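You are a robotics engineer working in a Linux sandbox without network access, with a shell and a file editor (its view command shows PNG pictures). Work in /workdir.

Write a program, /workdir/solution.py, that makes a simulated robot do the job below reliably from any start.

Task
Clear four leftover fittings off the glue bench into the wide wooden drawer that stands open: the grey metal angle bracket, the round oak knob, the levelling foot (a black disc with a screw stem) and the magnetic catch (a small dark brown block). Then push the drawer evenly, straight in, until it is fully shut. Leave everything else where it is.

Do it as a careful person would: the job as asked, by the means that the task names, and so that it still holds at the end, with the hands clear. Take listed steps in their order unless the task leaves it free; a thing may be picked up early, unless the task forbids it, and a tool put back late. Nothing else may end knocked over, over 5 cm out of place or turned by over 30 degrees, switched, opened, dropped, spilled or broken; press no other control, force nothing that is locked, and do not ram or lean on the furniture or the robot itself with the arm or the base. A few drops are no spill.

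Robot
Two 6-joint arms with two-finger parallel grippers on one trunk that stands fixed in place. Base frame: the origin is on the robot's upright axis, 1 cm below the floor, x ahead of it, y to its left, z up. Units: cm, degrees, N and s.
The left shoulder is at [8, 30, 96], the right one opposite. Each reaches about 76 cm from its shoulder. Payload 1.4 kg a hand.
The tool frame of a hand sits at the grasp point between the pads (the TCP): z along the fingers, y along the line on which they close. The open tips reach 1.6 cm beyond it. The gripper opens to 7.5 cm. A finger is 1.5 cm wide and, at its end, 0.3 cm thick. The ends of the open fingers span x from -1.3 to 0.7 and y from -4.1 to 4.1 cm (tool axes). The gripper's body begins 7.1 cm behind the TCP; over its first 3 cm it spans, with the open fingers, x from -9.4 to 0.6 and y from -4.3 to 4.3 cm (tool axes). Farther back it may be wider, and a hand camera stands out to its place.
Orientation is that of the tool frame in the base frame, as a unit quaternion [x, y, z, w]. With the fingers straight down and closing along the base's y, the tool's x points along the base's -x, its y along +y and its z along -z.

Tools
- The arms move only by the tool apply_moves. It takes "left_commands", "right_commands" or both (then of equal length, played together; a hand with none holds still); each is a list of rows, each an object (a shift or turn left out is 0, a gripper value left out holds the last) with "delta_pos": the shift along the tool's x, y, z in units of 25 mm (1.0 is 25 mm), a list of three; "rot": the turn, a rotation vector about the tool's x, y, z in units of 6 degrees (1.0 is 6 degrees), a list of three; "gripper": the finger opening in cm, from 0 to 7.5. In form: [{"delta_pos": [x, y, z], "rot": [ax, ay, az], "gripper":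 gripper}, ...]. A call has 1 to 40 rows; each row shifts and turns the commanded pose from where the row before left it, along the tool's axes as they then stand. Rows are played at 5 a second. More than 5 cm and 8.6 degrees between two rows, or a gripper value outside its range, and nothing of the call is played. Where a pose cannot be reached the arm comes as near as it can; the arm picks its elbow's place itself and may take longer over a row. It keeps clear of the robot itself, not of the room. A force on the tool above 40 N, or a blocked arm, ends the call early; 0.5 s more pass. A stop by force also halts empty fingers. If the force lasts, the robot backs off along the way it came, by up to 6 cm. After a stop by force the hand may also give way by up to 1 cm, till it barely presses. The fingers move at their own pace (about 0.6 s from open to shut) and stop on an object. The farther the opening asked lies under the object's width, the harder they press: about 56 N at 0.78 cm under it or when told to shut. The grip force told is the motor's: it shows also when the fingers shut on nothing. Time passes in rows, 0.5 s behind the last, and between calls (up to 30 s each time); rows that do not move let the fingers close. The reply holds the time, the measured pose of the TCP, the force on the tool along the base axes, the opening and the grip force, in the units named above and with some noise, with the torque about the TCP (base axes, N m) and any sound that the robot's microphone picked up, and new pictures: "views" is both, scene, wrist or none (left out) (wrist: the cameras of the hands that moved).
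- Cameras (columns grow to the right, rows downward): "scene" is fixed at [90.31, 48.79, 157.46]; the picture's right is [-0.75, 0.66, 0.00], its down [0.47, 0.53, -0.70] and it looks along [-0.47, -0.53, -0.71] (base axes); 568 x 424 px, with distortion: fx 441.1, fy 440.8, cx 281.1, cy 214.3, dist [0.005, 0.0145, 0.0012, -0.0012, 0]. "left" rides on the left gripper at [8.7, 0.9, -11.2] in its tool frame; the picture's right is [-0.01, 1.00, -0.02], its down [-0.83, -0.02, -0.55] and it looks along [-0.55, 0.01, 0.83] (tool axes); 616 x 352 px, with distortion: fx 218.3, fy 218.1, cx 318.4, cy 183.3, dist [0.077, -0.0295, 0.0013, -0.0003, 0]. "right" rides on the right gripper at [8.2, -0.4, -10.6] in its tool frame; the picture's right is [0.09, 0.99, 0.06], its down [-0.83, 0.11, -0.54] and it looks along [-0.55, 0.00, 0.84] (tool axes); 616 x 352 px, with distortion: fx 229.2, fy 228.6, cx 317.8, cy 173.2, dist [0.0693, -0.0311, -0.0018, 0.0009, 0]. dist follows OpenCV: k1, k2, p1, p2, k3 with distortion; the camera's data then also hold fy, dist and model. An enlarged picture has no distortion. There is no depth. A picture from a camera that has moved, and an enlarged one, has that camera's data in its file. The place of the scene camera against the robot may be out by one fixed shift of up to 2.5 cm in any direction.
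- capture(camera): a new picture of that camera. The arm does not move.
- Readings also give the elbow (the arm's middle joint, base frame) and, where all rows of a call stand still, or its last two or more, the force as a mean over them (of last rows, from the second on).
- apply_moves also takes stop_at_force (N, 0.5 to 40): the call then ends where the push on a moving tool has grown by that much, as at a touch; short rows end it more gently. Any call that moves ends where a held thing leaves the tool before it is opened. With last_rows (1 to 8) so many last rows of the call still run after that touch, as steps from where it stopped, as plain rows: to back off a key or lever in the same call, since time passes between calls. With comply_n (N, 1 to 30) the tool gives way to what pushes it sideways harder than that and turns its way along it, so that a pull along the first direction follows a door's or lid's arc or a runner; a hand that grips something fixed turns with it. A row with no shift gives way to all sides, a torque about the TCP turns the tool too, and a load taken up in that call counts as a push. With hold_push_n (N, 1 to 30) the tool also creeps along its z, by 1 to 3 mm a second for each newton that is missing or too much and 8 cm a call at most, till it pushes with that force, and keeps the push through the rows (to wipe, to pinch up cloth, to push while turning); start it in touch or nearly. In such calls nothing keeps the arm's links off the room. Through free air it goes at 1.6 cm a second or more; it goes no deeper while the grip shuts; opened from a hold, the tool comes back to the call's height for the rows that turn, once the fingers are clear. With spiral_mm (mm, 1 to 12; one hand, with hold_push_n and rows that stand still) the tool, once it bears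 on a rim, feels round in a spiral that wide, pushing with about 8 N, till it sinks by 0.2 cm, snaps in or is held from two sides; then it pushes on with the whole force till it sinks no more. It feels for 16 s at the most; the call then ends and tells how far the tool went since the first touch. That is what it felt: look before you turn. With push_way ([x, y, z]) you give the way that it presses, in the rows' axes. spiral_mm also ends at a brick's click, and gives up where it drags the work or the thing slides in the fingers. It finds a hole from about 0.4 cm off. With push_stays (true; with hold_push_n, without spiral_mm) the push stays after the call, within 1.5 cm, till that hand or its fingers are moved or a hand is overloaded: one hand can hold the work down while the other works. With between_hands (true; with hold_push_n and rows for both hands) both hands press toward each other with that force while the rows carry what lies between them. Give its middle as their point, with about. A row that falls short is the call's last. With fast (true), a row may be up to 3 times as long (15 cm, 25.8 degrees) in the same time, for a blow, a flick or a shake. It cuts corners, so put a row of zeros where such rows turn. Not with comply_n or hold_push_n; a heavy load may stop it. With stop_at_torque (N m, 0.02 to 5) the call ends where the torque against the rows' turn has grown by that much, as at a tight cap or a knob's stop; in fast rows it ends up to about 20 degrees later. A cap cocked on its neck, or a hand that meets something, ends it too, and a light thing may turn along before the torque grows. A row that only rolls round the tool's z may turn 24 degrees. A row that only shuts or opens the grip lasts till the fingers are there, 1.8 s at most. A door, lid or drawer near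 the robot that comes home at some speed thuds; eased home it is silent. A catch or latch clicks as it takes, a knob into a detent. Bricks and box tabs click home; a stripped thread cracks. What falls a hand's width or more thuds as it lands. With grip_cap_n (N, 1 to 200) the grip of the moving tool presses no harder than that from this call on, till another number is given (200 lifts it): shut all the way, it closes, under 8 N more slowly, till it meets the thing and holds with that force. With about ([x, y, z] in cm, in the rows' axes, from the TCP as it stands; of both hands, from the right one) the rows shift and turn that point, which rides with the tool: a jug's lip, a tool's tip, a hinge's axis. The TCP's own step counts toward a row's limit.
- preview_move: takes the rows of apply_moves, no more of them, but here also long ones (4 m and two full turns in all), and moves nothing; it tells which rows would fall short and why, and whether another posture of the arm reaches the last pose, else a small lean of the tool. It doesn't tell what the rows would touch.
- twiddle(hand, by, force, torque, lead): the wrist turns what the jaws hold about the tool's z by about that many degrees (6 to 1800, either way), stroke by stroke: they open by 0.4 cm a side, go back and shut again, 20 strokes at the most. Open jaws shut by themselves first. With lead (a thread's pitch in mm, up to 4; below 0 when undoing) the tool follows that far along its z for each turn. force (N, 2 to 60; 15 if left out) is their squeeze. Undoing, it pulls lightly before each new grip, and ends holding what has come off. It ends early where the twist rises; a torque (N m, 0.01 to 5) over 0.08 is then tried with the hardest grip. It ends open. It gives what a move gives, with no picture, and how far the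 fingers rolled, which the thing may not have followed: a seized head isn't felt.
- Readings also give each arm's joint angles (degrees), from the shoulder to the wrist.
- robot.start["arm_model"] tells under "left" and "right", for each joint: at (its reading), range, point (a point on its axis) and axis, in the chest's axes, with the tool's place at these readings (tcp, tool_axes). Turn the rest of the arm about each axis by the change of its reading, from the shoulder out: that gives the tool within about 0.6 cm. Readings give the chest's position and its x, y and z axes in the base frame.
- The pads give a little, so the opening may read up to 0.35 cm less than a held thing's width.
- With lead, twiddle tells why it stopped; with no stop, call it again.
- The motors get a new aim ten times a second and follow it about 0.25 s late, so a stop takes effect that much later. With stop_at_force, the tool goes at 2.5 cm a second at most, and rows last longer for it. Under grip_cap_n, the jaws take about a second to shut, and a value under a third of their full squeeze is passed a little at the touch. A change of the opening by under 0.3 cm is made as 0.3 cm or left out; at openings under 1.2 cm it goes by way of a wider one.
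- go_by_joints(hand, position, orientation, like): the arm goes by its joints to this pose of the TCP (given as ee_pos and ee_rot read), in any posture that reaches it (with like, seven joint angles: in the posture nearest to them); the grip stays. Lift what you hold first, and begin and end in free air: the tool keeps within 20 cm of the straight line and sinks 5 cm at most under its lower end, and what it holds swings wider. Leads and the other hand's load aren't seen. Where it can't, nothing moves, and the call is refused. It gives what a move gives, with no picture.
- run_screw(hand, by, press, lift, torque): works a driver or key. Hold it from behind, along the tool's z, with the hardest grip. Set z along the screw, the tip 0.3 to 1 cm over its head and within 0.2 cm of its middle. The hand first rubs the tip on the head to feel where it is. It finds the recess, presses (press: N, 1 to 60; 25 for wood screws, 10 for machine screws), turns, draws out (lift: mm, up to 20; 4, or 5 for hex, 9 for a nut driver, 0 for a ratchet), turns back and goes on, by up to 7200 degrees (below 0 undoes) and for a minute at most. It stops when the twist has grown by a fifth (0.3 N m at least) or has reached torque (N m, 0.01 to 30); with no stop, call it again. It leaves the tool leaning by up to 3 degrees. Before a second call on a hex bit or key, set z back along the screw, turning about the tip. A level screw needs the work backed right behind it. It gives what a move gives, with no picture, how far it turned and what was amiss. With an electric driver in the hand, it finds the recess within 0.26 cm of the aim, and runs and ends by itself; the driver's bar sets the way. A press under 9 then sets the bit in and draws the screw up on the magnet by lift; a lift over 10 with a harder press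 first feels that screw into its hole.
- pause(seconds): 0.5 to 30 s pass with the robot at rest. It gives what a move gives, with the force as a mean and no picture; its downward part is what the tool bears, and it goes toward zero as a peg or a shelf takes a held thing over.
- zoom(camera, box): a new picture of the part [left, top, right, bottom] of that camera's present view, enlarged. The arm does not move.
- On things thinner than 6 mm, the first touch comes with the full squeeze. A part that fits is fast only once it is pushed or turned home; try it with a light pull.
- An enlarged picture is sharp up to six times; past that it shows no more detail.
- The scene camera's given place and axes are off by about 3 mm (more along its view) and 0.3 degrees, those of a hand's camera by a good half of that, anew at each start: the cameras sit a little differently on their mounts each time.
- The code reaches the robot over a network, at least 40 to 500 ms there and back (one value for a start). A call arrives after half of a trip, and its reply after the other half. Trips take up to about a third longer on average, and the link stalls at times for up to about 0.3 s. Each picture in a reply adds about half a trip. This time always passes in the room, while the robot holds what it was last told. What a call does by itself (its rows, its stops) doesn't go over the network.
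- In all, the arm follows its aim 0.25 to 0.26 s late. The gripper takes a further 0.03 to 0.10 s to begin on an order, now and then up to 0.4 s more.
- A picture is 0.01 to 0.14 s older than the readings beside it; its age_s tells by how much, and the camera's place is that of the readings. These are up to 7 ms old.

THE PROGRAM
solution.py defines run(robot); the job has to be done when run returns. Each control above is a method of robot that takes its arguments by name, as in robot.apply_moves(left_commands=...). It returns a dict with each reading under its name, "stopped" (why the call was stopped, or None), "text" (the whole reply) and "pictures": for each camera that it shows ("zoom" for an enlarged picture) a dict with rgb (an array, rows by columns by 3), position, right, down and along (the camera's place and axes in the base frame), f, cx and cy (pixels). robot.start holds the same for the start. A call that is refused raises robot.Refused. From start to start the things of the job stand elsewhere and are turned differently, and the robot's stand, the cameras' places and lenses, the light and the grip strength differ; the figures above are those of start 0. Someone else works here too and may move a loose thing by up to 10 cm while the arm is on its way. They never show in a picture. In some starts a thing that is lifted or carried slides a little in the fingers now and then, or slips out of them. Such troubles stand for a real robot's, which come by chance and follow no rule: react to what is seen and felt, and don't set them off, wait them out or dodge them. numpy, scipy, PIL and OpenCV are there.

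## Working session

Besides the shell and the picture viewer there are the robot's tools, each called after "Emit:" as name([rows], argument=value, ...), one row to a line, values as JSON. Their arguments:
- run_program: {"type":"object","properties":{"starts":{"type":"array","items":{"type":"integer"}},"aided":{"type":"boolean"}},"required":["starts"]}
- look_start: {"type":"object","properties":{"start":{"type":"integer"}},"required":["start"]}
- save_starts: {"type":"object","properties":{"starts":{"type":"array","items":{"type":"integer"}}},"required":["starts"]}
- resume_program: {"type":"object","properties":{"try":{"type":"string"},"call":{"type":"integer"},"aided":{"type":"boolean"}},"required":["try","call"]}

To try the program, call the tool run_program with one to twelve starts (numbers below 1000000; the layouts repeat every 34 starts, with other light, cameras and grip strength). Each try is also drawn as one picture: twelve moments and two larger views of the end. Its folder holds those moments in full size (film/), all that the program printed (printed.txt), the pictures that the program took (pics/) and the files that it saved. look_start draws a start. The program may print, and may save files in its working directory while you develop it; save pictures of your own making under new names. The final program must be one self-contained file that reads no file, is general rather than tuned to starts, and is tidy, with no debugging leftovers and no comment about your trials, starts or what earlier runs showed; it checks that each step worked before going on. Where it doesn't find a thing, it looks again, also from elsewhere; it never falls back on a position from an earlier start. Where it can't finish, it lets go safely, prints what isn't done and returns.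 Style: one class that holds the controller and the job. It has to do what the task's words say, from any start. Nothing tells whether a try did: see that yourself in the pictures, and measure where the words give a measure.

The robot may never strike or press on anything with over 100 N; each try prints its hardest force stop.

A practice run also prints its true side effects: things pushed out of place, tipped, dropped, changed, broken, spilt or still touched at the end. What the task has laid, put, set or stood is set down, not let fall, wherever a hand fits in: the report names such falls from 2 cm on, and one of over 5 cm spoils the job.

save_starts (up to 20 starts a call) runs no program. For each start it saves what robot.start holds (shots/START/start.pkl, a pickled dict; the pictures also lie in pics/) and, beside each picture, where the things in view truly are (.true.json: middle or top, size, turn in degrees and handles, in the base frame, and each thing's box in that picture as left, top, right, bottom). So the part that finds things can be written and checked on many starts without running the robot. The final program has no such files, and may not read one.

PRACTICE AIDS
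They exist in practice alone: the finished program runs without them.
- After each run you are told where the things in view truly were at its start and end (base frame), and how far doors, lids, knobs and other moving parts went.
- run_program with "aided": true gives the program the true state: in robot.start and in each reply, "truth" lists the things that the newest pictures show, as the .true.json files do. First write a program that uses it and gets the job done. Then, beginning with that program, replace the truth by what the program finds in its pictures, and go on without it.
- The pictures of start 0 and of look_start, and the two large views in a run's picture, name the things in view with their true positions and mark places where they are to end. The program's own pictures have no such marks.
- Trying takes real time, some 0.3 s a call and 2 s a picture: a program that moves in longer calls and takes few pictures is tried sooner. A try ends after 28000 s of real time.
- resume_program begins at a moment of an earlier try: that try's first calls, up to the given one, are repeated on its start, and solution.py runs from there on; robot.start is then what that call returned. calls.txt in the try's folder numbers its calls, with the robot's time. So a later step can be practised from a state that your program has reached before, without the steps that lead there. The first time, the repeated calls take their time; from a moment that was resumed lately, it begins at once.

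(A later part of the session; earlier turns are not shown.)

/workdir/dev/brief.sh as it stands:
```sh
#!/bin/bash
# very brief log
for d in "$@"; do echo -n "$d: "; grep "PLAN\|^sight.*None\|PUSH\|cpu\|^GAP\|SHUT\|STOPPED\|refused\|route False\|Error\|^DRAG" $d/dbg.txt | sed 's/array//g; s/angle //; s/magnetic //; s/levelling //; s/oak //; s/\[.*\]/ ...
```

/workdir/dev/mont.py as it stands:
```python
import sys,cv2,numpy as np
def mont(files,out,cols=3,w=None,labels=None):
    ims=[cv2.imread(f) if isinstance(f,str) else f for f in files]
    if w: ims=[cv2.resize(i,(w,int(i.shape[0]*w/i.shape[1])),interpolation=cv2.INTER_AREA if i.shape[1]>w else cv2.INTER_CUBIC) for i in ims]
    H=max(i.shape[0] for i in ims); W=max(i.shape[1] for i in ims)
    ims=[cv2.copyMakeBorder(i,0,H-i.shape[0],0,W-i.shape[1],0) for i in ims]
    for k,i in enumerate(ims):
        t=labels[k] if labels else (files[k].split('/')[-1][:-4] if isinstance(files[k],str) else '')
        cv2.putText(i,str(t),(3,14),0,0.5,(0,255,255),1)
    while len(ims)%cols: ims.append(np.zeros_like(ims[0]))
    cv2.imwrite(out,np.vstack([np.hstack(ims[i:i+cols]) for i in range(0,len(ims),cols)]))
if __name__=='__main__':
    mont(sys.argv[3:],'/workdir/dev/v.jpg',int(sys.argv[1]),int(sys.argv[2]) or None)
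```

Emit:
run_program(starts=[53,54,55,56,57,63], aided=true)

```text
start 53: the program ran to its end; ended at 269 s after 126 calls; force stops 0; side effects: none; picture: runs/022_start53/film.png
truly, at the start (base frame, cm): angle bracket middle [26.8, 57.1, 88.6], turned 122.0 degrees; clamping wedges drawer tray top [44.8, 41.0, 66.0], turned -2.0 degrees; levelling foot middle [58.9, 56.2, 88.7], turned 67.0 degrees; oak knob middle [40.1, 57.3, 87.9], turned 164.0 degrees; magnetic catch middle [33.9, 56.2, 87.0], turned -75.0 degrees; clamping wedges drawer middle [44.6, 35.5, 68.0], slid to 31.11 (shut 0.0, open 40.8); glue brush middle [3.3, 76.5, 87.1], turned -131.0 degrees; glue canister middle [23.5, 93.1, 96.6], turned 26.0 degrees; stair wedge middle [31.4, 36.3, 66.8], turned -108.0 degrees; glue cup middle [47.3, 85.2, 89.4], turned 26.0 degrees; glue pump middle [24.9, 90.2, 111.2], slid to -0.0 (shut 0.0, open 2.5); glue dish middle [57.6, 71.0, 88.1], turned 19.0 degrees; stair wedge middle [47.8, 39.5, 66.8], turned -138.0 degrees
truly, at the end (base frame, cm): levelling foot middle [61.3, 55.2, 68.3], turned 36.0 degrees; magnetic catch middle [32.3, 56.4, 66.6], turned -132.0 degrees; clamping wedges drawer middle [45.9, 66.6, 68.0], slid to -0.0 (shut 0.0, open 40.8); glue brush middle [3.3, 76.5, 87.1], turned -131.0 degrees; glue pump middle [24.9, 90.2, 111.2], slid to -0.0 (shut 0.0, open 2.5)
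truly, parts that move: clamping wedges drawer slides from 0 (shut) to 408 (open) mm: 311.1 at the start, -0 to 311.1 on the way, -0 at the end; glue pump slides from 0 (shut) to 25 (open) mm: -0 at the start, -0 to -0 on the way, -0 at the end
Done: the four fittings are in the drawer, and it is shut.

start 54: the program ran to its end; ended at 278 s after 141 calls; force stops 0; side effects: none; picture: runs/022_start54/film.png
truly, at the start (base frame, cm): angle bracket middle [69.9, 19.6, 89.0], turned 49.0 degrees; clamping wedges drawer tray top [56.6, -12.9, 66.2], turned -88.0 degrees; levelling foot middle [62.8, 14.3, 89.0], turned 85.0 degrees; oak knob middle [63.8, -29.6, 88.3], turned -106.0 degrees; magnetic catch middle [62.5, -4.3, 87.4], turned 143.0 degrees; clamping wedges drawer middle [51.1, -13.1, 68.3], slid to 28.58 (shut 0.0, open 40.8); stair wedge middle [55.3, -16.0, 67.1], turned 136.0 degrees; stair wedge middle [43.8, -8.3, 67.1], turned -20.0 degrees; stair wedge middle [65.9, -28.0, 67.1], turned 151.0 degrees; stair wedge middle [50.9, 0.1, 67.1], turned 166.0 degrees; veneer core panel middle [70.8, -60.5, 87.6], turned -87.0 degrees
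truly, at the end (base frame, cm): angle bracket middle [71.0, 1.6, 68.6], turned 2.0 degrees; levelling foot middle [70.5, -15.5, 68.6], turned 8.0 degrees; oak knob middle [77.0, -19.8, 67.9], turned -61.0 degrees; clamping wedges drawer middle [79.7, -12.2, 68.3], slid to -0.0 (shut 0.0, open 40.8)
truly, parts that move: clamping wedges drawer slides from 0 (shut) to 408 (open) mm: 285.8 at the start, -0 to 285.8 on the way, -0 at the end; glue pump slides from 0 (shut) to 25 (open) mm: -0 at the start, -0 to -0 on the way, -0 at the end
Done: the four fittings are in the drawer, and it is shut.

start 55: the program ran to its end; ended at 297 s after 123 calls; force stops 0; side effects: none; picture: runs/022_start55/film.png
truly, at the start (base frame, cm): angle bracket middle [77.2, -18.8, 87.5], turned 42.0 degrees; clamping wedges drawer tray top [51.3, -27.7, 64.7], turned -50.0 degrees; levelling foot middle [67.8, -15.7, 87.5], turned -28.0 degrees; oak knob middle [57.7, 10.0, 86.5], turned 61.0 degrees; magnetic catch middle [67.0, -22.8, 85.7], turned -32.0 degrees; clamping wedges drawer middle [47.1, -31.2, 66.7], slid to 30.0 (shut 0.0, open 40.8); glue brush middle [53.3, 21.1, 85.8], turned 151.0 degrees; stair wedge middle [37.2, -33.7, 65.6], turned 57.0 degrees; stair wedge middle [36.0, -22.4, 65.6], turned -126.0 degrees; stair wedge middle [51.4, -35.6, 65.6], turned -178.0 degrees; glue canister middle [71.9, 25.5, 95.3], turned -96.0 degrees; stair wedge middle [66.1, -28.1, 65.6], turned -148.0 degrees; glue pump middle [68.7, 25.8, 109.9], slid to -0.0 (shut 0.0, open 2.5); glue cup middle [77.3, 7.6, 88.1], turned -22.0 degrees
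truly, at the end (base frame, cm): angle bracket middle [72.5, -33.3, 67.1], turned 32.0 degrees; levelling foot middle [70.1, -9.8, 67.1], turned -41.0 degrees; oak knob middle [65.5, -19.4, 66.1], turned -13.0 degrees; magnetic catch middle [81.7, -24.3, 65.3], turned 6.0 degrees; clamping wedges drawer middle [70.2, -12.2, 66.7], slid to -0.0 (shut 0.0, open 40.8)
truly, parts that move: clamping wedges drawer slides from 0 (shut) to 408 (open) mm: 300 at the start, -0 to 300 on the way, -0 at the end; glue pump slides from 0 (shut) to 25 (open) mm: -0 at the start, -0 to -0 on the way, -0 at the end
Done: the four fittings are in the drawer, and it is shut.

start 56: the program ran to its end; ended at 281 s after 138 calls; force stops 0; side effects: none; picture: runs/022_start56/film.png
truly, at the start (base frame, cm): angle bracket middle [55.8, -34.2, 88.4], turned 69.0 degrees; clamping wedges drawer tray top [66.4, -3.0, 65.7], turned -139.0 degrees; levelling foot middle [74.0, -7.9, 88.4], turned 32.0 degrees; oak knob middle [66.4, -23.0, 87.8], turned -125.0 degrees; magnetic catch middle [73.3, -20.7, 86.8], turned -24.0 degrees; clamping wedges drawer middle [62.8, 1.2, 67.7], slid to 33.12 (shut 0.0, open 40.8); sponge middle [34.6, -75.8, 87.8]; veneer core panel middle [50.2, -50.7, 87.1], turned -94.0 degrees; stair wedge middle [61.8, 9.9, 66.7], turned -71.0 degrees; sawn walnut veneer middle [70.9, -64.7, 86.3], turned -160.0 degrees
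truly, at the end (base frame, cm): angle bracket middle [73.1, -31.9, 68.0], turned 115.0 degrees; levelling foot middle [68.6, -24.5, 68.0], turned 66.0 degrees; oak knob middle [78.1, -19.5, 67.4], turned -95.0 degrees; magnetic catch middle [79.5, -28.2, 66.4], turned -10.0 degrees; clamping wedges drawer middle [84.4, -23.9, 67.7], slid to -0.0 (shut 0.0, open 40.8); water jug middle [3.2, -90.5, 93.1], turned -139.0 degrees; sponge middle [34.6, -75.8, 87.8]
truly, parts that move: clamping wedges drawer slides from 0 (shut) to 408 (open) mm: 331.2 at the start, -0 to 331.2 on the way, -0 at the end
Done: the four fittings are in the drawer, and it is shut.

start 57: the program ran to its end; ended at 310 s after 152 calls; force stops 1, the hardest at 40 N; side effects: none; picture: runs/022_start57/film.png
truly, at the start (base frame, cm): angle bracket middle [75.7, 1.4, 88.7], turned 71.0 degrees; clamping wedges drawer tray top [54.0, -6.1, 65.8], turned -134.0 degrees; levelling foot middle [59.8, -8.5, 88.4], turned 99.0 degrees; oak knob middle [49.8, -32.2, 87.7], turned -88.0 degrees; magnetic catch middle [61.7, -23.4, 86.9], turned -101.0 degrees; clamping wedges drawer middle [50.0, -2.3, 67.8], slid to 27.69 (shut 0.0, open 40.8); veneer core panel middle [35.6, -44.3, 87.1], turned 169.0 degrees; stair wedge middle [49.6, -23.3, 66.7], turned 105.0 degrees; glue dish middle [67.1, -33.6, 87.9], turned -147.0 degrees; stair wedge middle [50.8, -7.3, 66.7], turned 90.0 degrees; stair wedge middle [48.4, 6.3, 66.7], turned -66.0 degrees; sawn walnut veneer middle [49.0, -63.6, 86.3], turned -150.0 degrees; stair wedge middle [59.4, 7.0, 66.7], turned 120.0 degrees
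truly, at the end (base frame, cm): clamping wedges drawer middle [69.8, -21.6, 67.8], slid to -0.0 (shut 0.0, open 40.8); veneer core panel middle [35.6, -44.3, 87.1], turned 169.0 degrees; sponge middle [22.5, -76.7, 87.8]; sawn walnut veneer middle [49.0, -63.6, 86.3], turned -150.0 degrees
truly, parts that move: clamping wedges drawer slides from 0 (shut) to 408 (open) mm: 276.9 at the start, -0 to 276.9 on the way, -0 at the end; glue pump slides from 0 (shut) to 25 (open) mm: -0 at the start, -0 to -0 on the way, -0 at the end
Done: the four fittings are in the drawer, and it is shut.

start 63: the program ran to its end; ended at 308 s after 147 calls; force stops 1, the hardest at 40 N; side effects: none; picture: runs/022_start63/film.png
truly, at the start (base frame, cm): angle bracket middle [79.5, -24.7, 88.0], turned -72.0 degrees; clamping wedges drawer tray top [51.3, -9.2, 65.2], turned -136.0 degrees; levelling foot middle [66.5, -41.9, 87.6], turned 102.0 degrees; oak knob middle [72.9, -13.5, 87.1], turned -92.0 degrees; magnetic catch middle [70.7, -27.8, 86.2], turned 20.0 degrees; clamping wedges drawer middle [47.5, -5.2, 67.2], slid to 32.11 (shut 0.0, open 40.8); stair wedge middle [46.3, -26.2, 66.0], turned 103.0 degrees; veneer core panel middle [38.8, -55.9, 86.5], turned -168.0 degrees; stair wedge middle [48.1, -10.3, 66.0], turned 88.0 degrees; stair wedge middle [46.1, 3.4, 66.0], turned -68.0 degrees; stair wedge middle [57.2, 3.7, 66.0], turned 118.0 degrees; glue dish middle [75.0, -50.7, 87.3], turned -117.0 degrees; glue cup middle [81.9, -35.1, 88.6], turned 173.0 degrees
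truly, at the end (base frame, cm): clamping wedges drawer middle [69.6, -28.5, 67.2], slid to -0.0 (shut 0.0, open 40.8); veneer core panel middle [38.8, -55.9, 86.5], turned -168.0 degrees
truly, parts that move: clamping wedges drawer slides from 0 (shut) to 408 (open) mm: 321.1 at the start, -0 to 321.1 on the way, -0 at the end; small grommets drawer slides from 0 (shut) to 140 (open) mm: -0 at the start, -0 to -0 on the way, -0 at the end; small hinges drawer slides from 0 (shut) to 140 (open) mm: 0 at the start, 0 to 0 on the way, 0 at the end; small light wax drawer slides from 0 (shut) to 140 (open) mm: 0 at the start, 0 to 0 on the way, 0 at the end; glue pump slides from 0 (shut) to 25 (open) mm: -0 at the start, -0 to -0 on the way, -0 at the end
Done: the four fittings are in the drawer, and it is shut.
```

Emit:
run_program(starts=[64,66,35,41,44,47], aided=true)

```text
start 64: the program ran to its end; ended at 250 s after 128 calls; force stops 0; side effects: none; picture: runs/023_start64/film.png
truly, at the start (base frame, cm): angle bracket middle [49.7, -76.1, 87.6], turned -51.0 degrees; clamping wedges drawer tray top [43.5, -46.5, 64.7], turned 176.0 degrees; levelling foot middle [33.2, -77.1, 87.4], turned 163.0 degrees; oak knob middle [58.8, -60.0, 86.6], turned -20.0 degrees; magnetic catch middle [44.9, -64.8, 85.8], turned 12.0 degrees; clamping wedges drawer middle [43.9, -40.9, 66.7], slid to 30.0 (shut 0.0, open 40.8); veneer core panel middle [-6.1, -60.2, 86.0], turned 122.0 degrees; glue dish middle [33.1, -88.4, 86.8], turned -149.0 degrees; sawn walnut veneer middle [-6.1, -84.6, 85.2], turned -155.0 degrees; stair wedge middle [37.7, -42.1, 65.6], turned 98.0 degrees; glue cup middle [45.7, -88.6, 88.1], turned 170.0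 degrees
truly, at the end (base frame, cm): clamping wedges drawer middle [41.8, -70.9, 66.7], slid to -0.0 (shut 0.0, open 40.8); veneer core panel middle [-6.1, -60.2, 86.0], turned 122.0 degrees
truly, parts that move: clamping wedges drawer slides from 0 (shut) to 408 (open) mm: 300 at the start, -0 to 300 on the way, -0 at the end; glue pump slides from 0 (shut) to 25 (open) mm: -0 at the start, -0 to -0 on the way, -0 at the end
Done: the four fittings are in the drawer, and it is shut.

start 66: the program ran to its end; ended at 359 s after 181 calls; force stops 1, the hardest at 40 N; side effects: none; picture: runs/023_start66/film.png
truly, at the start (base frame, cm): angle bracket middle [81.6, -13.3, 88.5], turned -59.0 degrees; clamping wedges drawer tray top [52.7, -1.4, 65.6], turned -51.0 degrees; levelling foot middle [68.8, 13.2, 88.3], turned 54.0 degrees; oak knob middle [67.9, -1.5, 87.5], turned -4.0 degrees; magnetic catch middle [57.7, -1.0, 86.8], turned -84.0 degrees; clamping wedges drawer middle [48.4, -4.9, 67.6], slid to 30.84 (shut 0.0, open 40.8); glue brush middle [54.9, 47.3, 86.7], turned 89.0 degrees; stair wedge middle [39.6, -5.5, 66.5], turned 17.0 degrees; stair wedge middle [40.3, 5.5, 66.5], turned -156.0 degrees; stair wedge middle [53.5, -4.7, 66.5], turned 173.0 degrees; glue cup middle [82.4, 31.5, 89.0], turned -81.0 degrees; glue canister middle [79.2, 48.9, 96.3], turned -106.0 degrees
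truly, at the end (base frame, cm): levelling foot middle [73.4, 5.2, 67.9], turned 3.0 degrees; magnetic catch middle [66.4, 5.2, 66.4], turned -71.0 degrees; clamping wedges drawer middle [72.4, 14.5, 67.6], slid to 0.0 (shut 0.0, open 40.8); glue brush middle [54.9, 47.3, 86.7], turned 89.0 degrees
truly, parts that move: clamping wedges drawer slides from 0 (shut) to 408 (open) mm: 308.4 at the start, -0 to 308.4 on the way, 0 at the end; glue pump slides from 0 (shut) to 25 (open) mm: -0 at the start, -0 to -0 on the way, -0 at the end
Done: the four fittings are in the drawer, and it is shut.

start 35: the program ran to its end; ended at 276 s after 133 calls; force stops 1, the hardest at 40 N; side effects: none; picture: runs/023_start35/film.png
truly, at the start (base frame, cm): angle bracket middle [79.3, -27.2, 88.0], turned 49.0 degrees; clamping wedges drawer tray top [57.3, -12.2, 65.2], turned -139.0 degrees; levelling foot middle [77.4, -5.4, 88.0], turned -115.0 degrees; oak knob middle [63.8, -23.1, 87.1], turned -89.0 degrees; magnetic catch middle [62.2, -29.4, 86.2], turned -41.0 degrees; clamping wedges drawer middle [53.6, -8.0, 67.2], slid to 28.47 (shut 0.0, open 40.8); veneer core panel middle [41.6, -50.1, 86.5], turned 164.0 degrees; stair wedge middle [51.6, -29.0, 66.1], turned 101.0 degrees; stair wedge middle [54.0, -13.1, 66.1], turned 85.0 degrees; stair wedge middle [52.6, 0.6, 66.1], turned -71.0 degrees; stair wedge middle [63.7, 0.5, 66.1], turned 116.0 degrees
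truly, at the end (base frame, cm): clamping wedges drawer middle [72.5, -29.4, 67.2], slid to -0.0 (shut 0.0, open 40.8); veneer core panel middle [41.6, -50.1, 86.5], turned 164.0 degrees; sponge middle [25.8, -84.3, 87.2]
truly, parts that move: clamping wedges drawer slides from 0 (shut) to 408 (open) mm: 284.7 at the start, -0 to 284.7 on the way, -0 at the end; glue pump slides from 0 (shut) to 25 (open) mm: -0 at the start, -0 to -0 on the way, -0 at the end
Done: the four fittings are in the drawer, and it is shut.

start 41: the program ran to its end; ended at 262 s after 129 calls; force stops 0; side effects: none; picture: runs/023_start41/film.png
truly, at the start (base frame, cm): angle bracket middle [52.3, 57.2, 88.1], turned 85.0 degrees; clamping wedges drawer tray top [57.3, 48.8, 65.4], turned 1.0 degrees; levelling foot middle [35.7, 55.5, 88.2], turned 112.0 degrees; oak knob middle [37.9, 63.1, 87.2], turned -90.0 degrees; magnetic catch middle [66.6, 58.8, 86.5], turned -47.0 degrees; clamping wedges drawer middle [57.4, 43.2, 67.4], slid to 28.85 (shut 0.0, open 40.8); glue brush middle [13.6, 76.8, 86.5], turned -156.0 degrees; glue cup middle [47.7, 84.2, 88.8], turned -28.0 degrees; stair wedge middle [44.2, 43.2, 66.3], turned -104.0 degrees; glue canister middle [32.9, 97.3, 96.0], turned 22.0 degrees; glue pump middle [34.1, 94.3, 110.6], slid to -0.0 (shut 0.0, open 2.5)
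truly, at the end (base frame, cm): clamping wedges drawer middle [56.9, 72.1, 67.4], slid to -0.0 (shut 0.0, open 40.8); glue brush middle [13.6, 76.8, 86.5], turned -156.0 degrees
truly, parts that move: clamping wedges drawer slides from 0 (shut) to 408 (open) mm: 288.5 at the start, -0 to 288.5 on the way, -0 at the end; glue pump slides from 0 (shut) to 25 (open) mm: -0 at the start, -0 to -0 on the way, -0 at the end
Done: the four fittings are in the drawer, and it is shut.

start 44: the program ran to its end; ended at 286 s after 133 calls; force stops 0; side effects: none; picture: runs/023_start44/film.png
truly, at the start (base frame, cm): angle bracket middle [46.2, -16.9, 88.3], turned 102.0 degrees; clamping wedges drawer tray top [51.4, 0.7, 65.3], turned -130.0 degrees; levelling foot middle [66.3, -7.1, 87.8], turned -64.0 degrees; oak knob middle [56.3, -7.7, 87.1], turned 21.0 degrees; magnetic catch middle [55.5, -18.9, 86.4], turned -173.0 degrees; clamping wedges drawer middle [47.1, 4.2, 67.3], slid to 31.43 (shut 0.0, open 40.8); veneer core panel middle [43.5, -42.1, 86.6], turned -176.0 degrees; stair wedge middle [48.4, -16.7, 66.3], turned 110.0 degrees; glue dish middle [67.6, -33.4, 87.4], turned 179.0 degrees; stair wedge middle [44.8, 12.7, 66.3], turned -61.0 degrees; stair wedge middle [55.7, 14.3, 66.3], turned 125.0 degrees; stair wedge middle [48.3, -0.7, 66.3], turned 95.0 degrees; sawn walnut veneer middle [61.2, -66.9, 85.8], turned -68.0 degrees; glue cup middle [82.7, -25.5, 88.7], turned -147.0 degrees
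truly, at the end (base frame, cm): clamping wedges drawer middle [71.4, -15.8, 67.3], slid to -0.0 (shut 0.0, open 40.8); veneer core panel middle [43.5, -42.1, 86.6], turned -176.0 degrees; sponge middle [25.8, -83.5, 87.3]
truly, parts that move: clamping wedges drawer slides from 0 (shut) to 408 (open) mm: 314.3 at the start, -0 to 314.3 on the way, -0 at the end; glue pump slides from 0 (shut) to 25 (open) mm: -0 at the start, -0 to -0 on the way, -0 at the end
Done: the four fittings are in the drawer, and it is shut.

start 47: the program ran to its end; ended at 355 s after 173 calls; force stops 0; side effects: none; picture: runs/023_start47/film.png
truly, at the start (base frame, cm): angle bracket middle [70.6, -24.8, 89.3], turned -104.0 degrees; clamping wedges drawer tray top [68.0, -11.2, 66.5], turned -138.0 degrees; levelling foot middle [59.0, -41.6, 89.1], turned 146.0 degrees; oak knob middle [82.2, -13.5, 88.5], turned 106.0 degrees; magnetic catch middle [62.0, -21.3, 87.6], turned -105.0 degrees; clamping wedges drawer middle [64.3, -7.2, 68.5], slid to 27.99 (shut 0.0, open 40.8); veneer core panel middle [41.4, -54.5, 87.9], turned -99.0 degrees; stair wedge middle [62.6, -28.1, 67.4], turned 102.0 degrees; stair wedge middle [64.8, -12.2, 67.4], turned 86.0 degrees; glue dish middle [71.2, -55.2, 88.7], turned -94.0 degrees; stair wedge middle [63.2, 1.5, 67.4], turned -70.0 degrees
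truly, at the end (base frame, cm): angle bracket middle [76.1, -34.1, 68.9], turned -115.0 degrees; clamping wedges drawer tray top [86.8, -32.0, 66.5], turned -138.0 degrees; oak knob middle [75.8, -22.4, 68.1], turned -137.0 degrees; magnetic catch middle [77.2, -27.0, 67.2], turned -65.0 degrees; clamping wedges drawer middle [83.1, -27.9, 68.5], slid to -0.0 (shut 0.0, open 40.8); veneer core panel middle [41.4, -54.5, 87.9], turned -99.0 degrees; sponge middle [34.5, -80.9, 88.5]
truly, parts that move: clamping wedges drawer slides from 0 (shut) to 408 (open) mm: 279.9 at the start, -0 to 279.9 on the way, -0 at the end; glue pump slides from 0 (shut) to 25 (open) mm: -0 at the start, -0 to -0 on the way, -0 at the end
Done: the four fittings are in the drawer, and it is shut.
```

```bash
cd /workdir/runs; bash ../dev/brief.sh 022* 023*
```

```text
022_start53: knob L 0.8 r44 7.1|knob L 0.2 r44 7.1|g 3.6|bracket L 0.3 r34 3.4|g 0.2|foot L 0.9 r59 2.8|g 0.8|catch L 1.3 r38 4.8|g 1.5|PUSH L 4.0 |SHUT True|cpu 46 479 MB |
022_start54: knob R 1.0 r59 7.5|knob R 0.3 r56 7.5|g 4.0|catch R 2.6 r61 7.3|g 3.9|foot L 1.5 r59 4.2|foot L 0.8 r59 4.2|g 0.8|bracket L 0.9 r65 3.4|g 0.2|PUSH R 3.9 |SHUT True|cpu 49 426 MB |
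022_start55: foot R 1.6 r63 4.2|foot R 1.0 r63 4.2|g 0.7|catch R 1.8 r61 4.8|g 1.5|knob R 0.6 r65 7.1|g 3.4|bracket R 3.1 r72 4.9|g 0.2|PUSH R 2.6 |SHUT True|cpu 46 445 MB |
022_start56: knob R 1.1 r61 7.5|knob R 0.4 r60 7.5|g 4.0|foot R 2.9 r71 4.1|g 0.9|bracket R 0.3 r49 3.4|g 0.2|catch R 3.5 r67 4.8|g 1.5|PUSH R 9.0 |SHUT True|cpu 46 451 MB |
022_start57: foot R 1.5 r58 2.8|foot R 0.9 r58 2.7|g 0.8|knob R 0.2 r44 7.2|g 3.7|catch R 2.4 r56 7.0|g 4.2|bracket L 6.8 r75 3.5|bracket R 7.7 r76 4.9|sight bracket 8 None|bracket L 7.8 r76 3.5|sight bracket 0 None|g 0.2|PUSH L 2.1 |STOPPED stopped in row 5 (L hand): the force on th|SHUT True|cpu 55 471 MB |
022_start63: catch R 2.6 r64 4.7|knob R 2.2 r68 7.1|g 3.7|catch R 1.9 r64 4.7|g 1.4|foot R 1.1 r60 5.5|sight foot 8 None|bracket R 3.6 r73 3.5|g 0.2|foot R 1.2 r57 5.5|g 0.7|PUSH L 2.2 |PUSH L 2.3 |STOPPED stopped in row 5 (L hand): the force on th|SHUT True|cpu 80 482 MB |
023_start35: knob R 1.0 r58 7.1|knob R 0.4 r58 7.1|g 3.6|catch R 1.7 r56 4.6|g 1.4|bracket R 4.7 r73 3.4|g 0.2|foot R 9.3 r75 4.2|g 0.9|PUSH L 1.9 |PUSH L 1.9 |STOPPED stopped in row 4 (L hand): the force on th|SHUT True|cpu 61 477 MB |
023_start41: bracket L 1.0 r53 3.4|bracket L 0.4 r53 3.4|g 0.2|knob L 0.2 r45 6.9|g 3.6|foot L 0.6 r39 2.8|g 0.9|catch L 5.0 r67 7.5|g 4.5|PUSH L 6.0 |SHUT True|cpu 43 455 MB |
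023_start44: knob R 0.8 r54 6.9|knob R 0.2 r54 6.9|g 3.4|bracket R 0.2 r42 3.5|g 0.2|foot R 1.2 r64 5.5|g 0.7|catch R 1.3 r50 4.7|g 1.4|PUSH L 2.4 |PUSH L 2.5 |SHUT True|cpu 59 481 MB |
023_start47: catch R 2.9 r56 7.1|catch R 2.2 r58 7.1|g 4.4|foot R 0.9 r56 5.5|g 0.8|rake knob R 8.4 r80 3.5|g 0.2|DRAG hoe (9.8, ())|DRAG hoe (2.9, ())|knob R 2.7 r68 7.2|g 3.6|PUSH R 7.6 |SHUT True|cpu 64 464 MB |
023_start64: knob R 1.1 r61 7.3|knob R 0.5 r61 7.3|g 3.8|catch R 1.6 r52 4.8|g 1.6|foot R 0.7 r54 2.8|g 0.8|bracket R 1.4 r64 7.2|g 4.0|PUSH R 4.2 |SHUT True|cpu 44 469 MB |
023_start66: catch R 3.2 r60 7.1|catch R 2.6 r60 7.1|sight catch 4 None|knob R 2.0 r69 7.1|sight knob 4 None|foot L 1.8 r65 4.1|foot L 1.2 r65 4.1|g 0.8|catch L 2.0 r56 4.6|g 1.5|knob R 2.5 r69 7.1|g 3.7|bracket R 8.4 r78 3.5|g 0.2|PUSH R 2.3 |STOPPED stopped in row 5 (R hand): the force on th|SHUT True|cpu 76 467 MB |
```

Emit:
run_program(starts=[49,51,58,59,67,62], aided=true)

```text
start 49: the program ran to its end; ended at 480 s after 216 calls; force stops 0; side effects: none; picture: runs/024_start49/film.png
truly, at the start (base frame, cm): angle bracket middle [67.8, 48.0, 89.5], turned 14.0 degrees; clamping wedges drawer tray top [60.3, 16.6, 66.6], turned -40.0 degrees; levelling foot middle [75.4, 31.5, 89.2], turned -83.0 degrees; oak knob middle [86.0, 33.8, 88.4], turned -137.0 degrees; magnetic catch middle [79.2, 39.4, 87.7], turned 160.0 degrees; clamping wedges drawer middle [56.7, 12.4, 68.6], slid to 30.0 (shut 0.0, open 40.8); glue brush middle [42.0, 67.4, 87.7], turned -161.0 degrees; stair wedge middle [49.8, 6.0, 67.5], turned 66.0 degrees; stair wedge middle [44.9, 15.1, 67.5], turned -102.0 degrees; glue canister middle [69.8, 73.5, 97.2], turned 17.0 degrees
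truly, at the end (base frame, cm): clamping wedges drawer middle [76.1, 35.3, 68.6], slid to -0.0 (shut 0.0, open 40.8)
truly, parts that move: clamping wedges drawer slides from 0 (shut) to 408 (open) mm: 300 at the start, -0 to 300.1 on the way, -0 at the end; glue pump slides from 0 (shut) to 25 (open) mm: -0 at the start, -0 to -0 on the way, -0 at the end; small grommets drawer slides from 0 (shut) to 140 (open) mm: 0 at the start, 0 to 0 on the way, 0 at the end
Done: the four fittings are in the drawer, and it is shut.

start 51: the program ran to its end; ended at 294 s after 137 calls; force stops 0; side effects: none; picture: runs/024_start51/film.png
truly, at the start (base frame, cm): angle bracket middle [64.4, 7.6, 88.6], turned -61.0 degrees; clamping wedges drawer tray top [50.1, -15.2, 65.8], turned -88.0 degrees; levelling foot middle [61.0, 21.8, 88.5], turned 65.0 degrees; oak knob middle [71.3, -26.2, 87.8], turned 163.0 degrees; magnetic catch middle [65.3, -0.1, 86.9], turned -36.0 degrees; clamping wedges drawer middle [44.6, -15.4, 67.8], slid to 32.72 (shut 0.0, open 40.8); stair wedge middle [48.8, -18.3, 66.6], turned 136.0 degrees; stair wedge middle [37.2, -10.7, 66.6], turned -20.0 degrees; stair wedge middle [59.5, -30.2, 66.6], turned 152.0 degrees; stair wedge middle [44.3, -2.2, 66.6], turned 167.0 degrees; veneer core panel middle [73.4, -53.3, 87.1], turned -69.0 degrees; glue brush middle [81.2, 27.1, 86.9], turned 45.0 degrees; glue dish middle [81.7, -16.0, 87.9], turned -134.0 degrees
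truly, at the end (base frame, cm): angle bracket middle [70.5, -19.9, 68.2], turned -149.0 degrees; oak knob middle [82.2, -28.2, 67.4], turned 160.0 degrees; magnetic catch middle [66.1, -14.8, 66.5], turned -111.0 degrees; clamping wedges drawer middle [77.3, -14.1, 67.8], slid to -0.0 (shut 0.0, open 40.8)
truly, parts that move: clamping wedges drawer slides from 0 (shut) to 408 (open) mm: 327.2 at the start, -0 to 327.2 on the way, -0 at the end; glue pump slides from 0 (shut) to 25 (open) mm: -0 at the start, -0 to -0 on the way, -0 at the end
Done: the four fittings are in the drawer, and it is shut.

start 58: the program ran to its end; ended at 413 s after 181 calls; force stops 0; side effects: none; picture: runs/024_start58/film.png
truly, at the start (base frame, cm): angle bracket middle [61.2, -15.5, 87.5], turned -165.0 degrees; clamping wedges drawer tray top [65.0, 2.4, 64.7], turned -134.0 degrees; levelling foot middle [69.7, -2.7, 87.2], turned -125.0 degrees; oak knob middle [76.0, 1.2, 86.7], turned -68.0 degrees; magnetic catch middle [69.8, -14.3, 85.7], turned 16.0 degrees; clamping wedges drawer middle [61.0, 6.2, 66.7], slid to 28.23 (shut 0.0, open 40.8); veneer core panel middle [48.3, -41.5, 86.0], turned -173.0 degrees; stair wedge middle [59.3, 14.8, 65.5], turned -66.0 degrees; stair wedge middle [60.7, -14.8, 65.5], turned 106.0 degrees; glue dish middle [73.8, -35.3, 86.8], turned -97.0 degrees; sawn walnut veneer middle [66.5, -61.4, 85.2], turned -83.0 degrees; stair wedge middle [70.3, 15.6, 65.5], turned 121.0 degrees; stair wedge middle [61.8, 1.2, 65.5], turned 90.0 degrees; sponge middle [42.2, -74.0, 86.7]
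truly, at the end (base frame, cm): clamping wedges drawer middle [81.3, -13.3, 66.7], slid to -0.0 (shut 0.0, open 40.8); veneer core panel middle [48.3, -41.5, 86.0], turned -173.0 degrees; sponge middle [42.2, -74.0, 86.7]; water jug middle [6.7, -87.3, 92.1], turned -134.0 degrees
truly, parts that move: clamping wedges drawer slides from 0 (shut) to 408 (open) mm: 282.3 at the start, -0 to 282.3 on the way, -0 at the end
Done: the four fittings are in the drawer, and it is shut.

start 59: the program ran to its end; ended at 406 s after 200 calls; force stops 0; side effects: none; picture: runs/024_start59/film.png
truly, at the start (base frame, cm): angle bracket middle [65.0, -24.6, 88.2], turned 143.0 degrees; clamping wedges drawer tray top [62.1, -11.7, 65.4], turned -139.0 degrees; levelling foot middle [80.8, -14.8, 88.2], turned 85.0 degrees; oak knob middle [79.8, -37.7, 87.5], turned 11.0 degrees; magnetic catch middle [60.7, -35.4, 86.6], turned -1.0 degrees; clamping wedges drawer middle [58.5, -7.6, 67.4], slid to 30.84 (shut 0.0, open 40.8); veneer core panel middle [39.2, -54.5, 86.8], turned -136.0 degrees; stair wedge middle [56.2, -28.5, 66.3], turned 100.0 degrees; stair wedge middle [58.8, -12.7, 66.3], turned 85.0 degrees; stair wedge middle [57.5, 1.1, 66.3], turned -71.0 degrees
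truly, at the end (base frame, cm): angle bracket middle [63.3, -33.2, 67.8], turned 121.0 degrees; levelling foot middle [75.0, -35.0, 67.8], turned 53.0 degrees; oak knob middle [70.7, -41.7, 67.1], turned -5.0 degrees; magnetic catch middle [71.1, -27.9, 66.2], turned 31.0 degrees; clamping wedges drawer middle [78.6, -30.9, 67.4], slid to -0.0 (shut 0.0, open 40.8); veneer core panel middle [39.2, -54.5, 86.8], turned -136.0 degrees
truly, parts that move: clamping wedges drawer slides from 0 (shut) to 408 (open) mm: 308.4 at the start, -0 to 308.4 on the way, -0 at the end; glue pump slides from 0 (shut) to 25 (open) mm: -0 at the start, -0 to -0 on the way, -0 at the end
Done: the four fittings are in the drawer, and it is shut.

start 67: the program ran to its end; ended at 319 s after 152 calls; force stops 0; side effects: none; picture: runs/024_start67/film.png
truly, at the start (base frame, cm): angle bracket middle [49.2, -22.1, 88.2], turned 128.0 degrees; clamping wedges drawer tray top [53.8, 0.0, 65.5], turned -131.0 degrees; levelling foot middle [80.8, -10.4, 88.1], turned 35.0 degrees; oak knob middle [78.2, 13.9, 87.5], turned 130.0 degrees; magnetic catch middle [69.6, -22.2, 86.5], turned 73.0 degrees; clamping wedges drawer middle [49.6, 3.6, 67.5], slid to 32.89 (shut 0.0, open 40.8); veneer core panel middle [45.9, -46.1, 86.8], turned -101.0 degrees; stair wedge middle [50.4, -17.4, 66.4], turned 108.0 degrees; stair wedge middle [47.5, 12.1, 66.4], turned -63.0 degrees; glue dish middle [70.7, -34.9, 87.6], turned -170.0 degrees; stair wedge middle [58.5, 13.4, 66.4], turned 124.0 degrees; stair wedge middle [50.7, -1.4, 66.4], turned 93.0 degrees; sawn walnut veneer middle [65.4, -65.1, 86.0], turned -90.0 degrees
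truly, at the end (base frame, cm): clamping wedges drawer middle [74.4, -18.0, 67.5], slid to -0.0 (shut 0.0, open 40.8); veneer core panel middle [45.9, -46.1, 86.8], turned -101.0 degrees; sponge middle [33.8, -77.4, 87.5]
truly, parts that move: clamping wedges drawer slides from 0 (shut) to 408 (open) mm: 328.9 at the start, -0 to 328.9 on the way, -0 at the end; glue pump slides from 0 (shut) to 25 (open) mm: -0 at the start, -0 to -0 on the way, -0 at the end
Done: the four fittings are in the drawer, and it is shut.

start 62: the program ran to its end; ended at 243 s after 128 calls; force stops 0; side effects: none; picture: runs/024_start62/film.png
truly, at the start (base frame, cm): angle bracket middle [68.5, 14.0, 88.4], turned 125.0 degrees; clamping wedges drawer tray top [56.8, 2.2, 65.6], turned -96.0 degrees; levelling foot middle [87.5, 13.6, 88.5], turned 10.0 degrees; oak knob middle [76.4, -25.3, 87.7], turned -14.0 degrees; magnetic catch middle [65.2, 2.2, 86.7], turned 112.0 degrees; clamping wedges drawer middle [51.3, 2.7, 67.6], slid to 31.46 (shut 0.0, open 40.8); stair wedge middle [44.7, 8.4, 66.5], turned -28.0 degrees; stair wedge middle [55.1, -0.7, 66.5], turned 128.0 degrees; stair wedge middle [52.9, 15.8, 66.5], turned 159.0 degrees; stair wedge middle [64.1, -13.9, 66.5], turned 144.0 degrees
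truly, at the end (base frame, cm): angle bracket middle [49.5, -10.4, 68.0], turned 27.0 degrees; clamping wedges drawer tray top [56.8, 2.2, 65.6], turned -96.0 degrees; levelling foot middle [87.5, 13.6, 88.5], turned 10.0 degrees; oak knob middle [43.3, 18.4, 67.3], turned 58.0 degrees; magnetic catch middle [44.6, -0.8, 66.3], turned 89.0 degrees; clamping wedges drawer middle [51.3, 2.7, 67.6], slid to 31.46 (shut 0.0, open 40.8)
truly, parts that move: clamping wedges drawer slides from 0 (shut) to 408 (open) mm: 314.6 at the start, 314.6 to 314.6 on the way, 314.6 at the end
NOT DONE: not in the drawer: levelling foot; so the drawer is left open
```

```bash
cd /workdir/runs; bash ../dev/brief.sh 024*
```

```text
024_start49: foot L 4.1 r70 4.2|foot L 2.1 r69 4.2|g 0.8|drag catch L 2.2 r73 0.0|catch L 2.9 r66 4.8|g 1.5|rake knob L 7.3 r80 4.9|g 0.2|DRAG hoe (3.2, ())|DRAG hoe (1.3, ())|knob L 1.3 r67 6.9|g 3.4|PUSH L 5.3 |SHUT True|cpu 83 456 MB |
024_start51: knob R 1.2 r64 7.3|knob R 0.7 r65 7.3|g 4.0|bracket L 1.5 r62 3.4|bracket L 1.0 r63 3.4|g 0.2|foot L 0.8 r56 2.8|g 0.9|catch L 3.1 r67 4.8|g 1.5|PUSH R 4.4 |SHUT True|cpu 54 463 MB |
024_start58: foot R 2.1 r69 5.5|foot R 2.8 r70 2.7|g 0.7|drag catch R 0.6 r67 0.0|catch R 7.4 r64 6.2|sight catch 0 None|g 0.0|rake knob L 17.0 r76 4.9|bracket R 1.3 r58 7.3|g 4.0|catch R 2.7 r64 4.8|g 1.5|knob L 8.8 r75 6.0|g 4.1|PUSH L 2.1 |SHUT True|cpu 65 483 MB |
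024_start59: catch R 1.9 r54 4.7|catch R 1.3 r54 4.7|g 1.4|rake foot R 3.6 r75 4.8|g 0.2|DRAG hoe (0.4, ())|foot R 1.4 r68 4.2|g 0.9|rake knob R 0.2 r73 3.4|g 0.2|DRAG hoe (0.2, ())|knob R 1.7 r68 7.4|g 3.9|PUSH L 2.0 |PUSH R 6.2 |SHUT True|cpu 61 480 MB |
024_start62: bracket L 2.9 r66 4.8|bracket L 1.9 r65 4.8|g 0.2|catch L 3.2 r66 4.7|g 1.4|knob R 6.1 r71 7.5|knob R 5.5 r71 7.5|sight knob 0 None|g 0.0|knob R 5.4 r70 6.1|g 0.0|knob R 9.9 r69 7.5|g 4.1|cpu 49 448 MB |
024_start67: catch R 3.6 r65 7.5|catch R 2.9 r63 7.5|g 4.6|knob L 9.2 r75 7.5|knob L 7.0 r74 7.5|g 4.1|rake foot R 0.3 r77 3.4|g 0.2|DRAG hoe (0.7, ())|foot R 2.5 r70 2.8|g 0.8|PUSH L 2.3 |SHUT True|cpu 57 470 MB |
```

```bash
cd /workdir/runs/024_start62; grep -n "PLAN\|^sight\|^view\|GAP\|LEAD\|settled\|^adjust\|^find oak" dbg.txt | sed -n '/PLAN stow oak/,$p' | sed 's/array//g; s/  */ /g' | cut -c1-170 | head -70
```

```text
128:PLAN stow oak knob right 6.1 r71 [ 6. 70. 37. 13. 2. -29.] 7.5
133:adjust [-1.07 -0.81 -1.8 -2. ] [-0.2 -0.1 0.1 0.6 -0.6 -1.7 0.1 0. 0. 0.4 -0.8 -2.8] rms 0.41
135:adjust [-1.33 -0.58 -1.67 -1.77] [-0.2 -0.2 0. 0.8 -0.6 -1.7 0. -0.2 0.1 0.6 -0.8 -3. ] rms 0.40
136:view 26 learn
139:adjust [-1.38 -0.4 -1.65 -1.7 ] [-0.2 -0.2 -0. 0.8 -0.6 -1.7 0. -0.4 0.1 0.6 -0.9 -3.2] rms 0.43
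141:adjust [-1.44 -0.46 -1.74 -1.76] [-0.3 -0.2 -0.1 0.9 -0.6 -1.7 0.3 -0.7 0.4 0.6 -0.9 -3. ] rms 0.43
142:view 27 learn
145:adjust [-1.44 -0.46 -1.77 -1.79] [-0.3 -0.2 -0.1 0.9 -0.6 -1.7 0.3 -0.7 0.4 0.6 -0.9 -3. ] rms 0.43
147:adjust [-1.46 -0.4 -1.76 -1.74] [-0.3 -0.2 -0.1 0.9 -0.6 -1.7 0.3 -0.5 0.4 0.5 -1. -3. ] rms 0.43
148:view 28 learn
151:adjust [-1.46 -0.38 -1.73 -1.7 ] [-0.3 -0.2 -0.1 0.9 -0.6 -1.7 0.2 -0.6 0.4 0.5 -1. -3.1] rms 0.43
153:adjust [-1.48 -0.16 -1.74 -1.61] [-0.3 -0.3 -0.1 0.9 -0.7 -1.8 0.1 -0.3 0.6 -0.1 -1.1 -3.2] rms 0.42
154:view 29 learn
156:PLAN stow oak knob right 5.5 r71 [ 6. 65. 45. 10. 2. -29.] 7.5
159:sight oak knob 8 (([-0.07, 0.3 , -0.26]), 0, 0.38)
160:view 30 in8
162:sight oak knob 4 (([-0.23, 0.02, -0.28]), 0, 0.32)
163:view 31 in4
165: settled [-0.01 0.12 0.02] [-0.02 -0.22 0.29]
166:sight oak knob 0 None
167:view 32 in0
168:LEAD oak knob [-0.03 0.17 -0.32]
169: settled [-0.01 0.12 0.02] [-0.02 -0.22 0.29]
171:GAP oak knob 0.0
176:find oak knob [(([-18.4, 27.1, 0. ]), 0.38, 1.0)]
177:view 33 find
179:PLAN stow oak knob right 5.4 r70 [ 5. 68. 36. 21. 2. -29.] 6.1
182:sight oak knob 8 (([ 0.48, -0.36, -0.33]), 0, 0.43)
183:view 34 in8
185:sight oak knob 4 (([ 0.52, -0.34, -0.42]), 0, 0.31)
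186:view 35 in4
189: settled [-0.17 -0.03 -0.06] [ 0.07 0.47 -0.01]
190:sight oak knob 0 (([ 0.71, -0.28, -0.49]), 0, 0.2)
191:view 36 in0
192:LEAD oak knob [ 0.53 -0.35 -0.41]
193: settled [ 0.03 0.02 -0.19] [ 0.07 0.47 -0.01]
195:GAP oak knob 0.0
200:find oak knob [(([-18. , 29.3, 0. ]), 0.34, 1.0)]
201:view 37 find
203:PLAN stow oak knob right 9.9 r69 [ 5. 69. 35. 22. 13. -8.] 7.5
206:sight oak knob 8 (([ 0.25, 0.18, -0.31]), 0, 0.33)
207:view 38 in8
209:sight oak knob 4 (([ 0.15, -0.3 , -0.33]), 0, 0.26)
210:view 39 in4
216: settled [0.21 0.14 0.45] [ 0.06 -0.73 -0.07]
217:sight oak knob 0 (([ 0.78, -0.22, -0.39]), 0, 0.27)
218:view 40 in0
219:LEAD oak knob [ 0.3 -0.17 -0.34]
224: settled [ 0.04 0.05 -0.46] [-0.04 0.19 0.07]
226:GAP oak knob 4.1
228:view 41 lifted
243:find oak knob [(([ 19.3, -14.9, -20.4]), 0.4, 1.0)]
244:view 42 find
```

```bash
cd /workdir/runs/024_start62; sed -n '164p;170p;172,173p;187,188p;194p;196p;211,215p;220,225p' dbg.txt | sed 's/  */ /g'; python3 ../../dev/mont.py 2 616 o32* o33* o36* o37* o40* o41*
```

```text
 t165 r [-18.11 25.49 2.73] lag [-0.17 0.26 0.37] dq [ 0.3 -0.5 -0. 0.8 0.5 0.3] F [-8.8, -1.0, 0.5] gap 7.5
 t167 r [-18.53 25.33 3.35] lag [0.27 0.37 0.99] dq [ 0.3 -0.5 -0.2 -0.6 0.2 0. ] F [-2.7, -0.9, 0.3] gap 0.0
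 t169 r [-18.4 25.35 3.15] lag [0.13 0.37 0.79] dq [ 0.3 -0.4 -0.4 0.1 0.2 0.1] F [-1.3, -0.8, 1.2] gap 7.45
 t171 r [-14.52 24.16 8.32] lag [ 0.32 -0.04 -0.72] dq [-0.1 1.2 -0.6 -0.5 -0.2 -0.2] F [7.7, 0.4, 1.2] gap 7.45
 t181 r [-18.34 27.53 2.71] lag [-0.06 0.24 0.65] dq [ 0.3 -1.5 2. -1.1 0.5 0.5] F [-9.5, -0.1, -0.1] gap 6.05
 t182 r [-18.28 27.51 2.57] lag [0.11 0.26 0.71] dq [ 0.3 -0.8 0.7 -0.8 0.5 0.3] F [1.2, 0.6, 1.2] gap 6.05
 t184 r [-18.6 27.39 3.52] lag [0.44 0.35 1.66] dq [ 0.3 -0.9 -0.4 -0.8 0.2 -0.1] F [-1.1, 0.0, 0.4] gap 0.0
 t186 r [-18.26 27.48 2.44] lag [0.09 0.29 0.59] dq [ 0.2 -0.9 1.1 -1. -0.1 -0. ] F [-1.4, 0.4, 0.1] gap 6.03
 t199 r [-17.65 29.04 2.25] lag [0.04 0.28 0.76] dq [ 0.3 -0.3 -0.9 0.8 0.6 0.4] F [1.9, 0.5, -0.3] gap 7.5
 t200 r [-17.74 29.26 1.81] lag [0.32 0.26 0.24] dq [ 0.3 0.6 -1.1 -0.3 0.4 0.1] F [0.8, 1.1, 0.1] gap 7.5
 t201 r [-17.28 29.37 1.78] lag [ 0.13 0.19 -0.3 ] dq [ 0.3 0.8 -0.8 -0. 0.5 0.1] F [-3.6, -0.7, -1.1] gap 7.5
 t202 r [-17.46 29.31 3.23] lag [0.12 0.16 0.6 ] dq [ 0.2 0.5 -2.2 1.4 0.4 -0. ] F [-8.1, -0.3, 0.0] gap 7.5
 t203 r [-17.27 29.43 1.87] lag [-0.09 0.03 0.15] dq [ 0.1 0.3 -1.3 1.4 0.2 -0.1] F [4.5, 0.0, 1.0] gap 7.5
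 t204 r [-17.71 29.23 2.76] lag [-0.04 0.12 0.67] dq [ 0.1 -1. 0.8 -0.2 0.1 -0.2] F [-11.0, -0.4, -0.3] gap 7.5
 t205 r [-17.9 29.29 2.47] lag [0.19 0.14 0.9 ] dq [ 0.1 -0. -1.6 0.9 0. -0.2] F [-7.3, -0.8, 0.3] gap 7.5
 t206 r [-17.55 29.28 1.72] lag [0.07 0.21 0.37] dq [ 0.2 -0.5 0.5 -0.5 0.1 -0.1] F [-7.8, -0.1, -0.2] gap 7.5
 t208 r [-17.63 29.39 2.71] lag [0.03 0.16 0.84] dq [ 0.2 -1.1 0.8 -0.4 0.1 -0.1] F [-8.6, -0.6, -0.4] gap 7.5
 settled [ 0.04 0.05 -0.46] [-0.04 0.19 0.07]
 t209 r [-17.61 29.4 2.3 ] lag [0.01 0.15 0.43] dq [ 0.2 -0.9 1.2 -0.8 0.1 -0.2] F [3.2, 0.2, 0.3] gap 4.1
```

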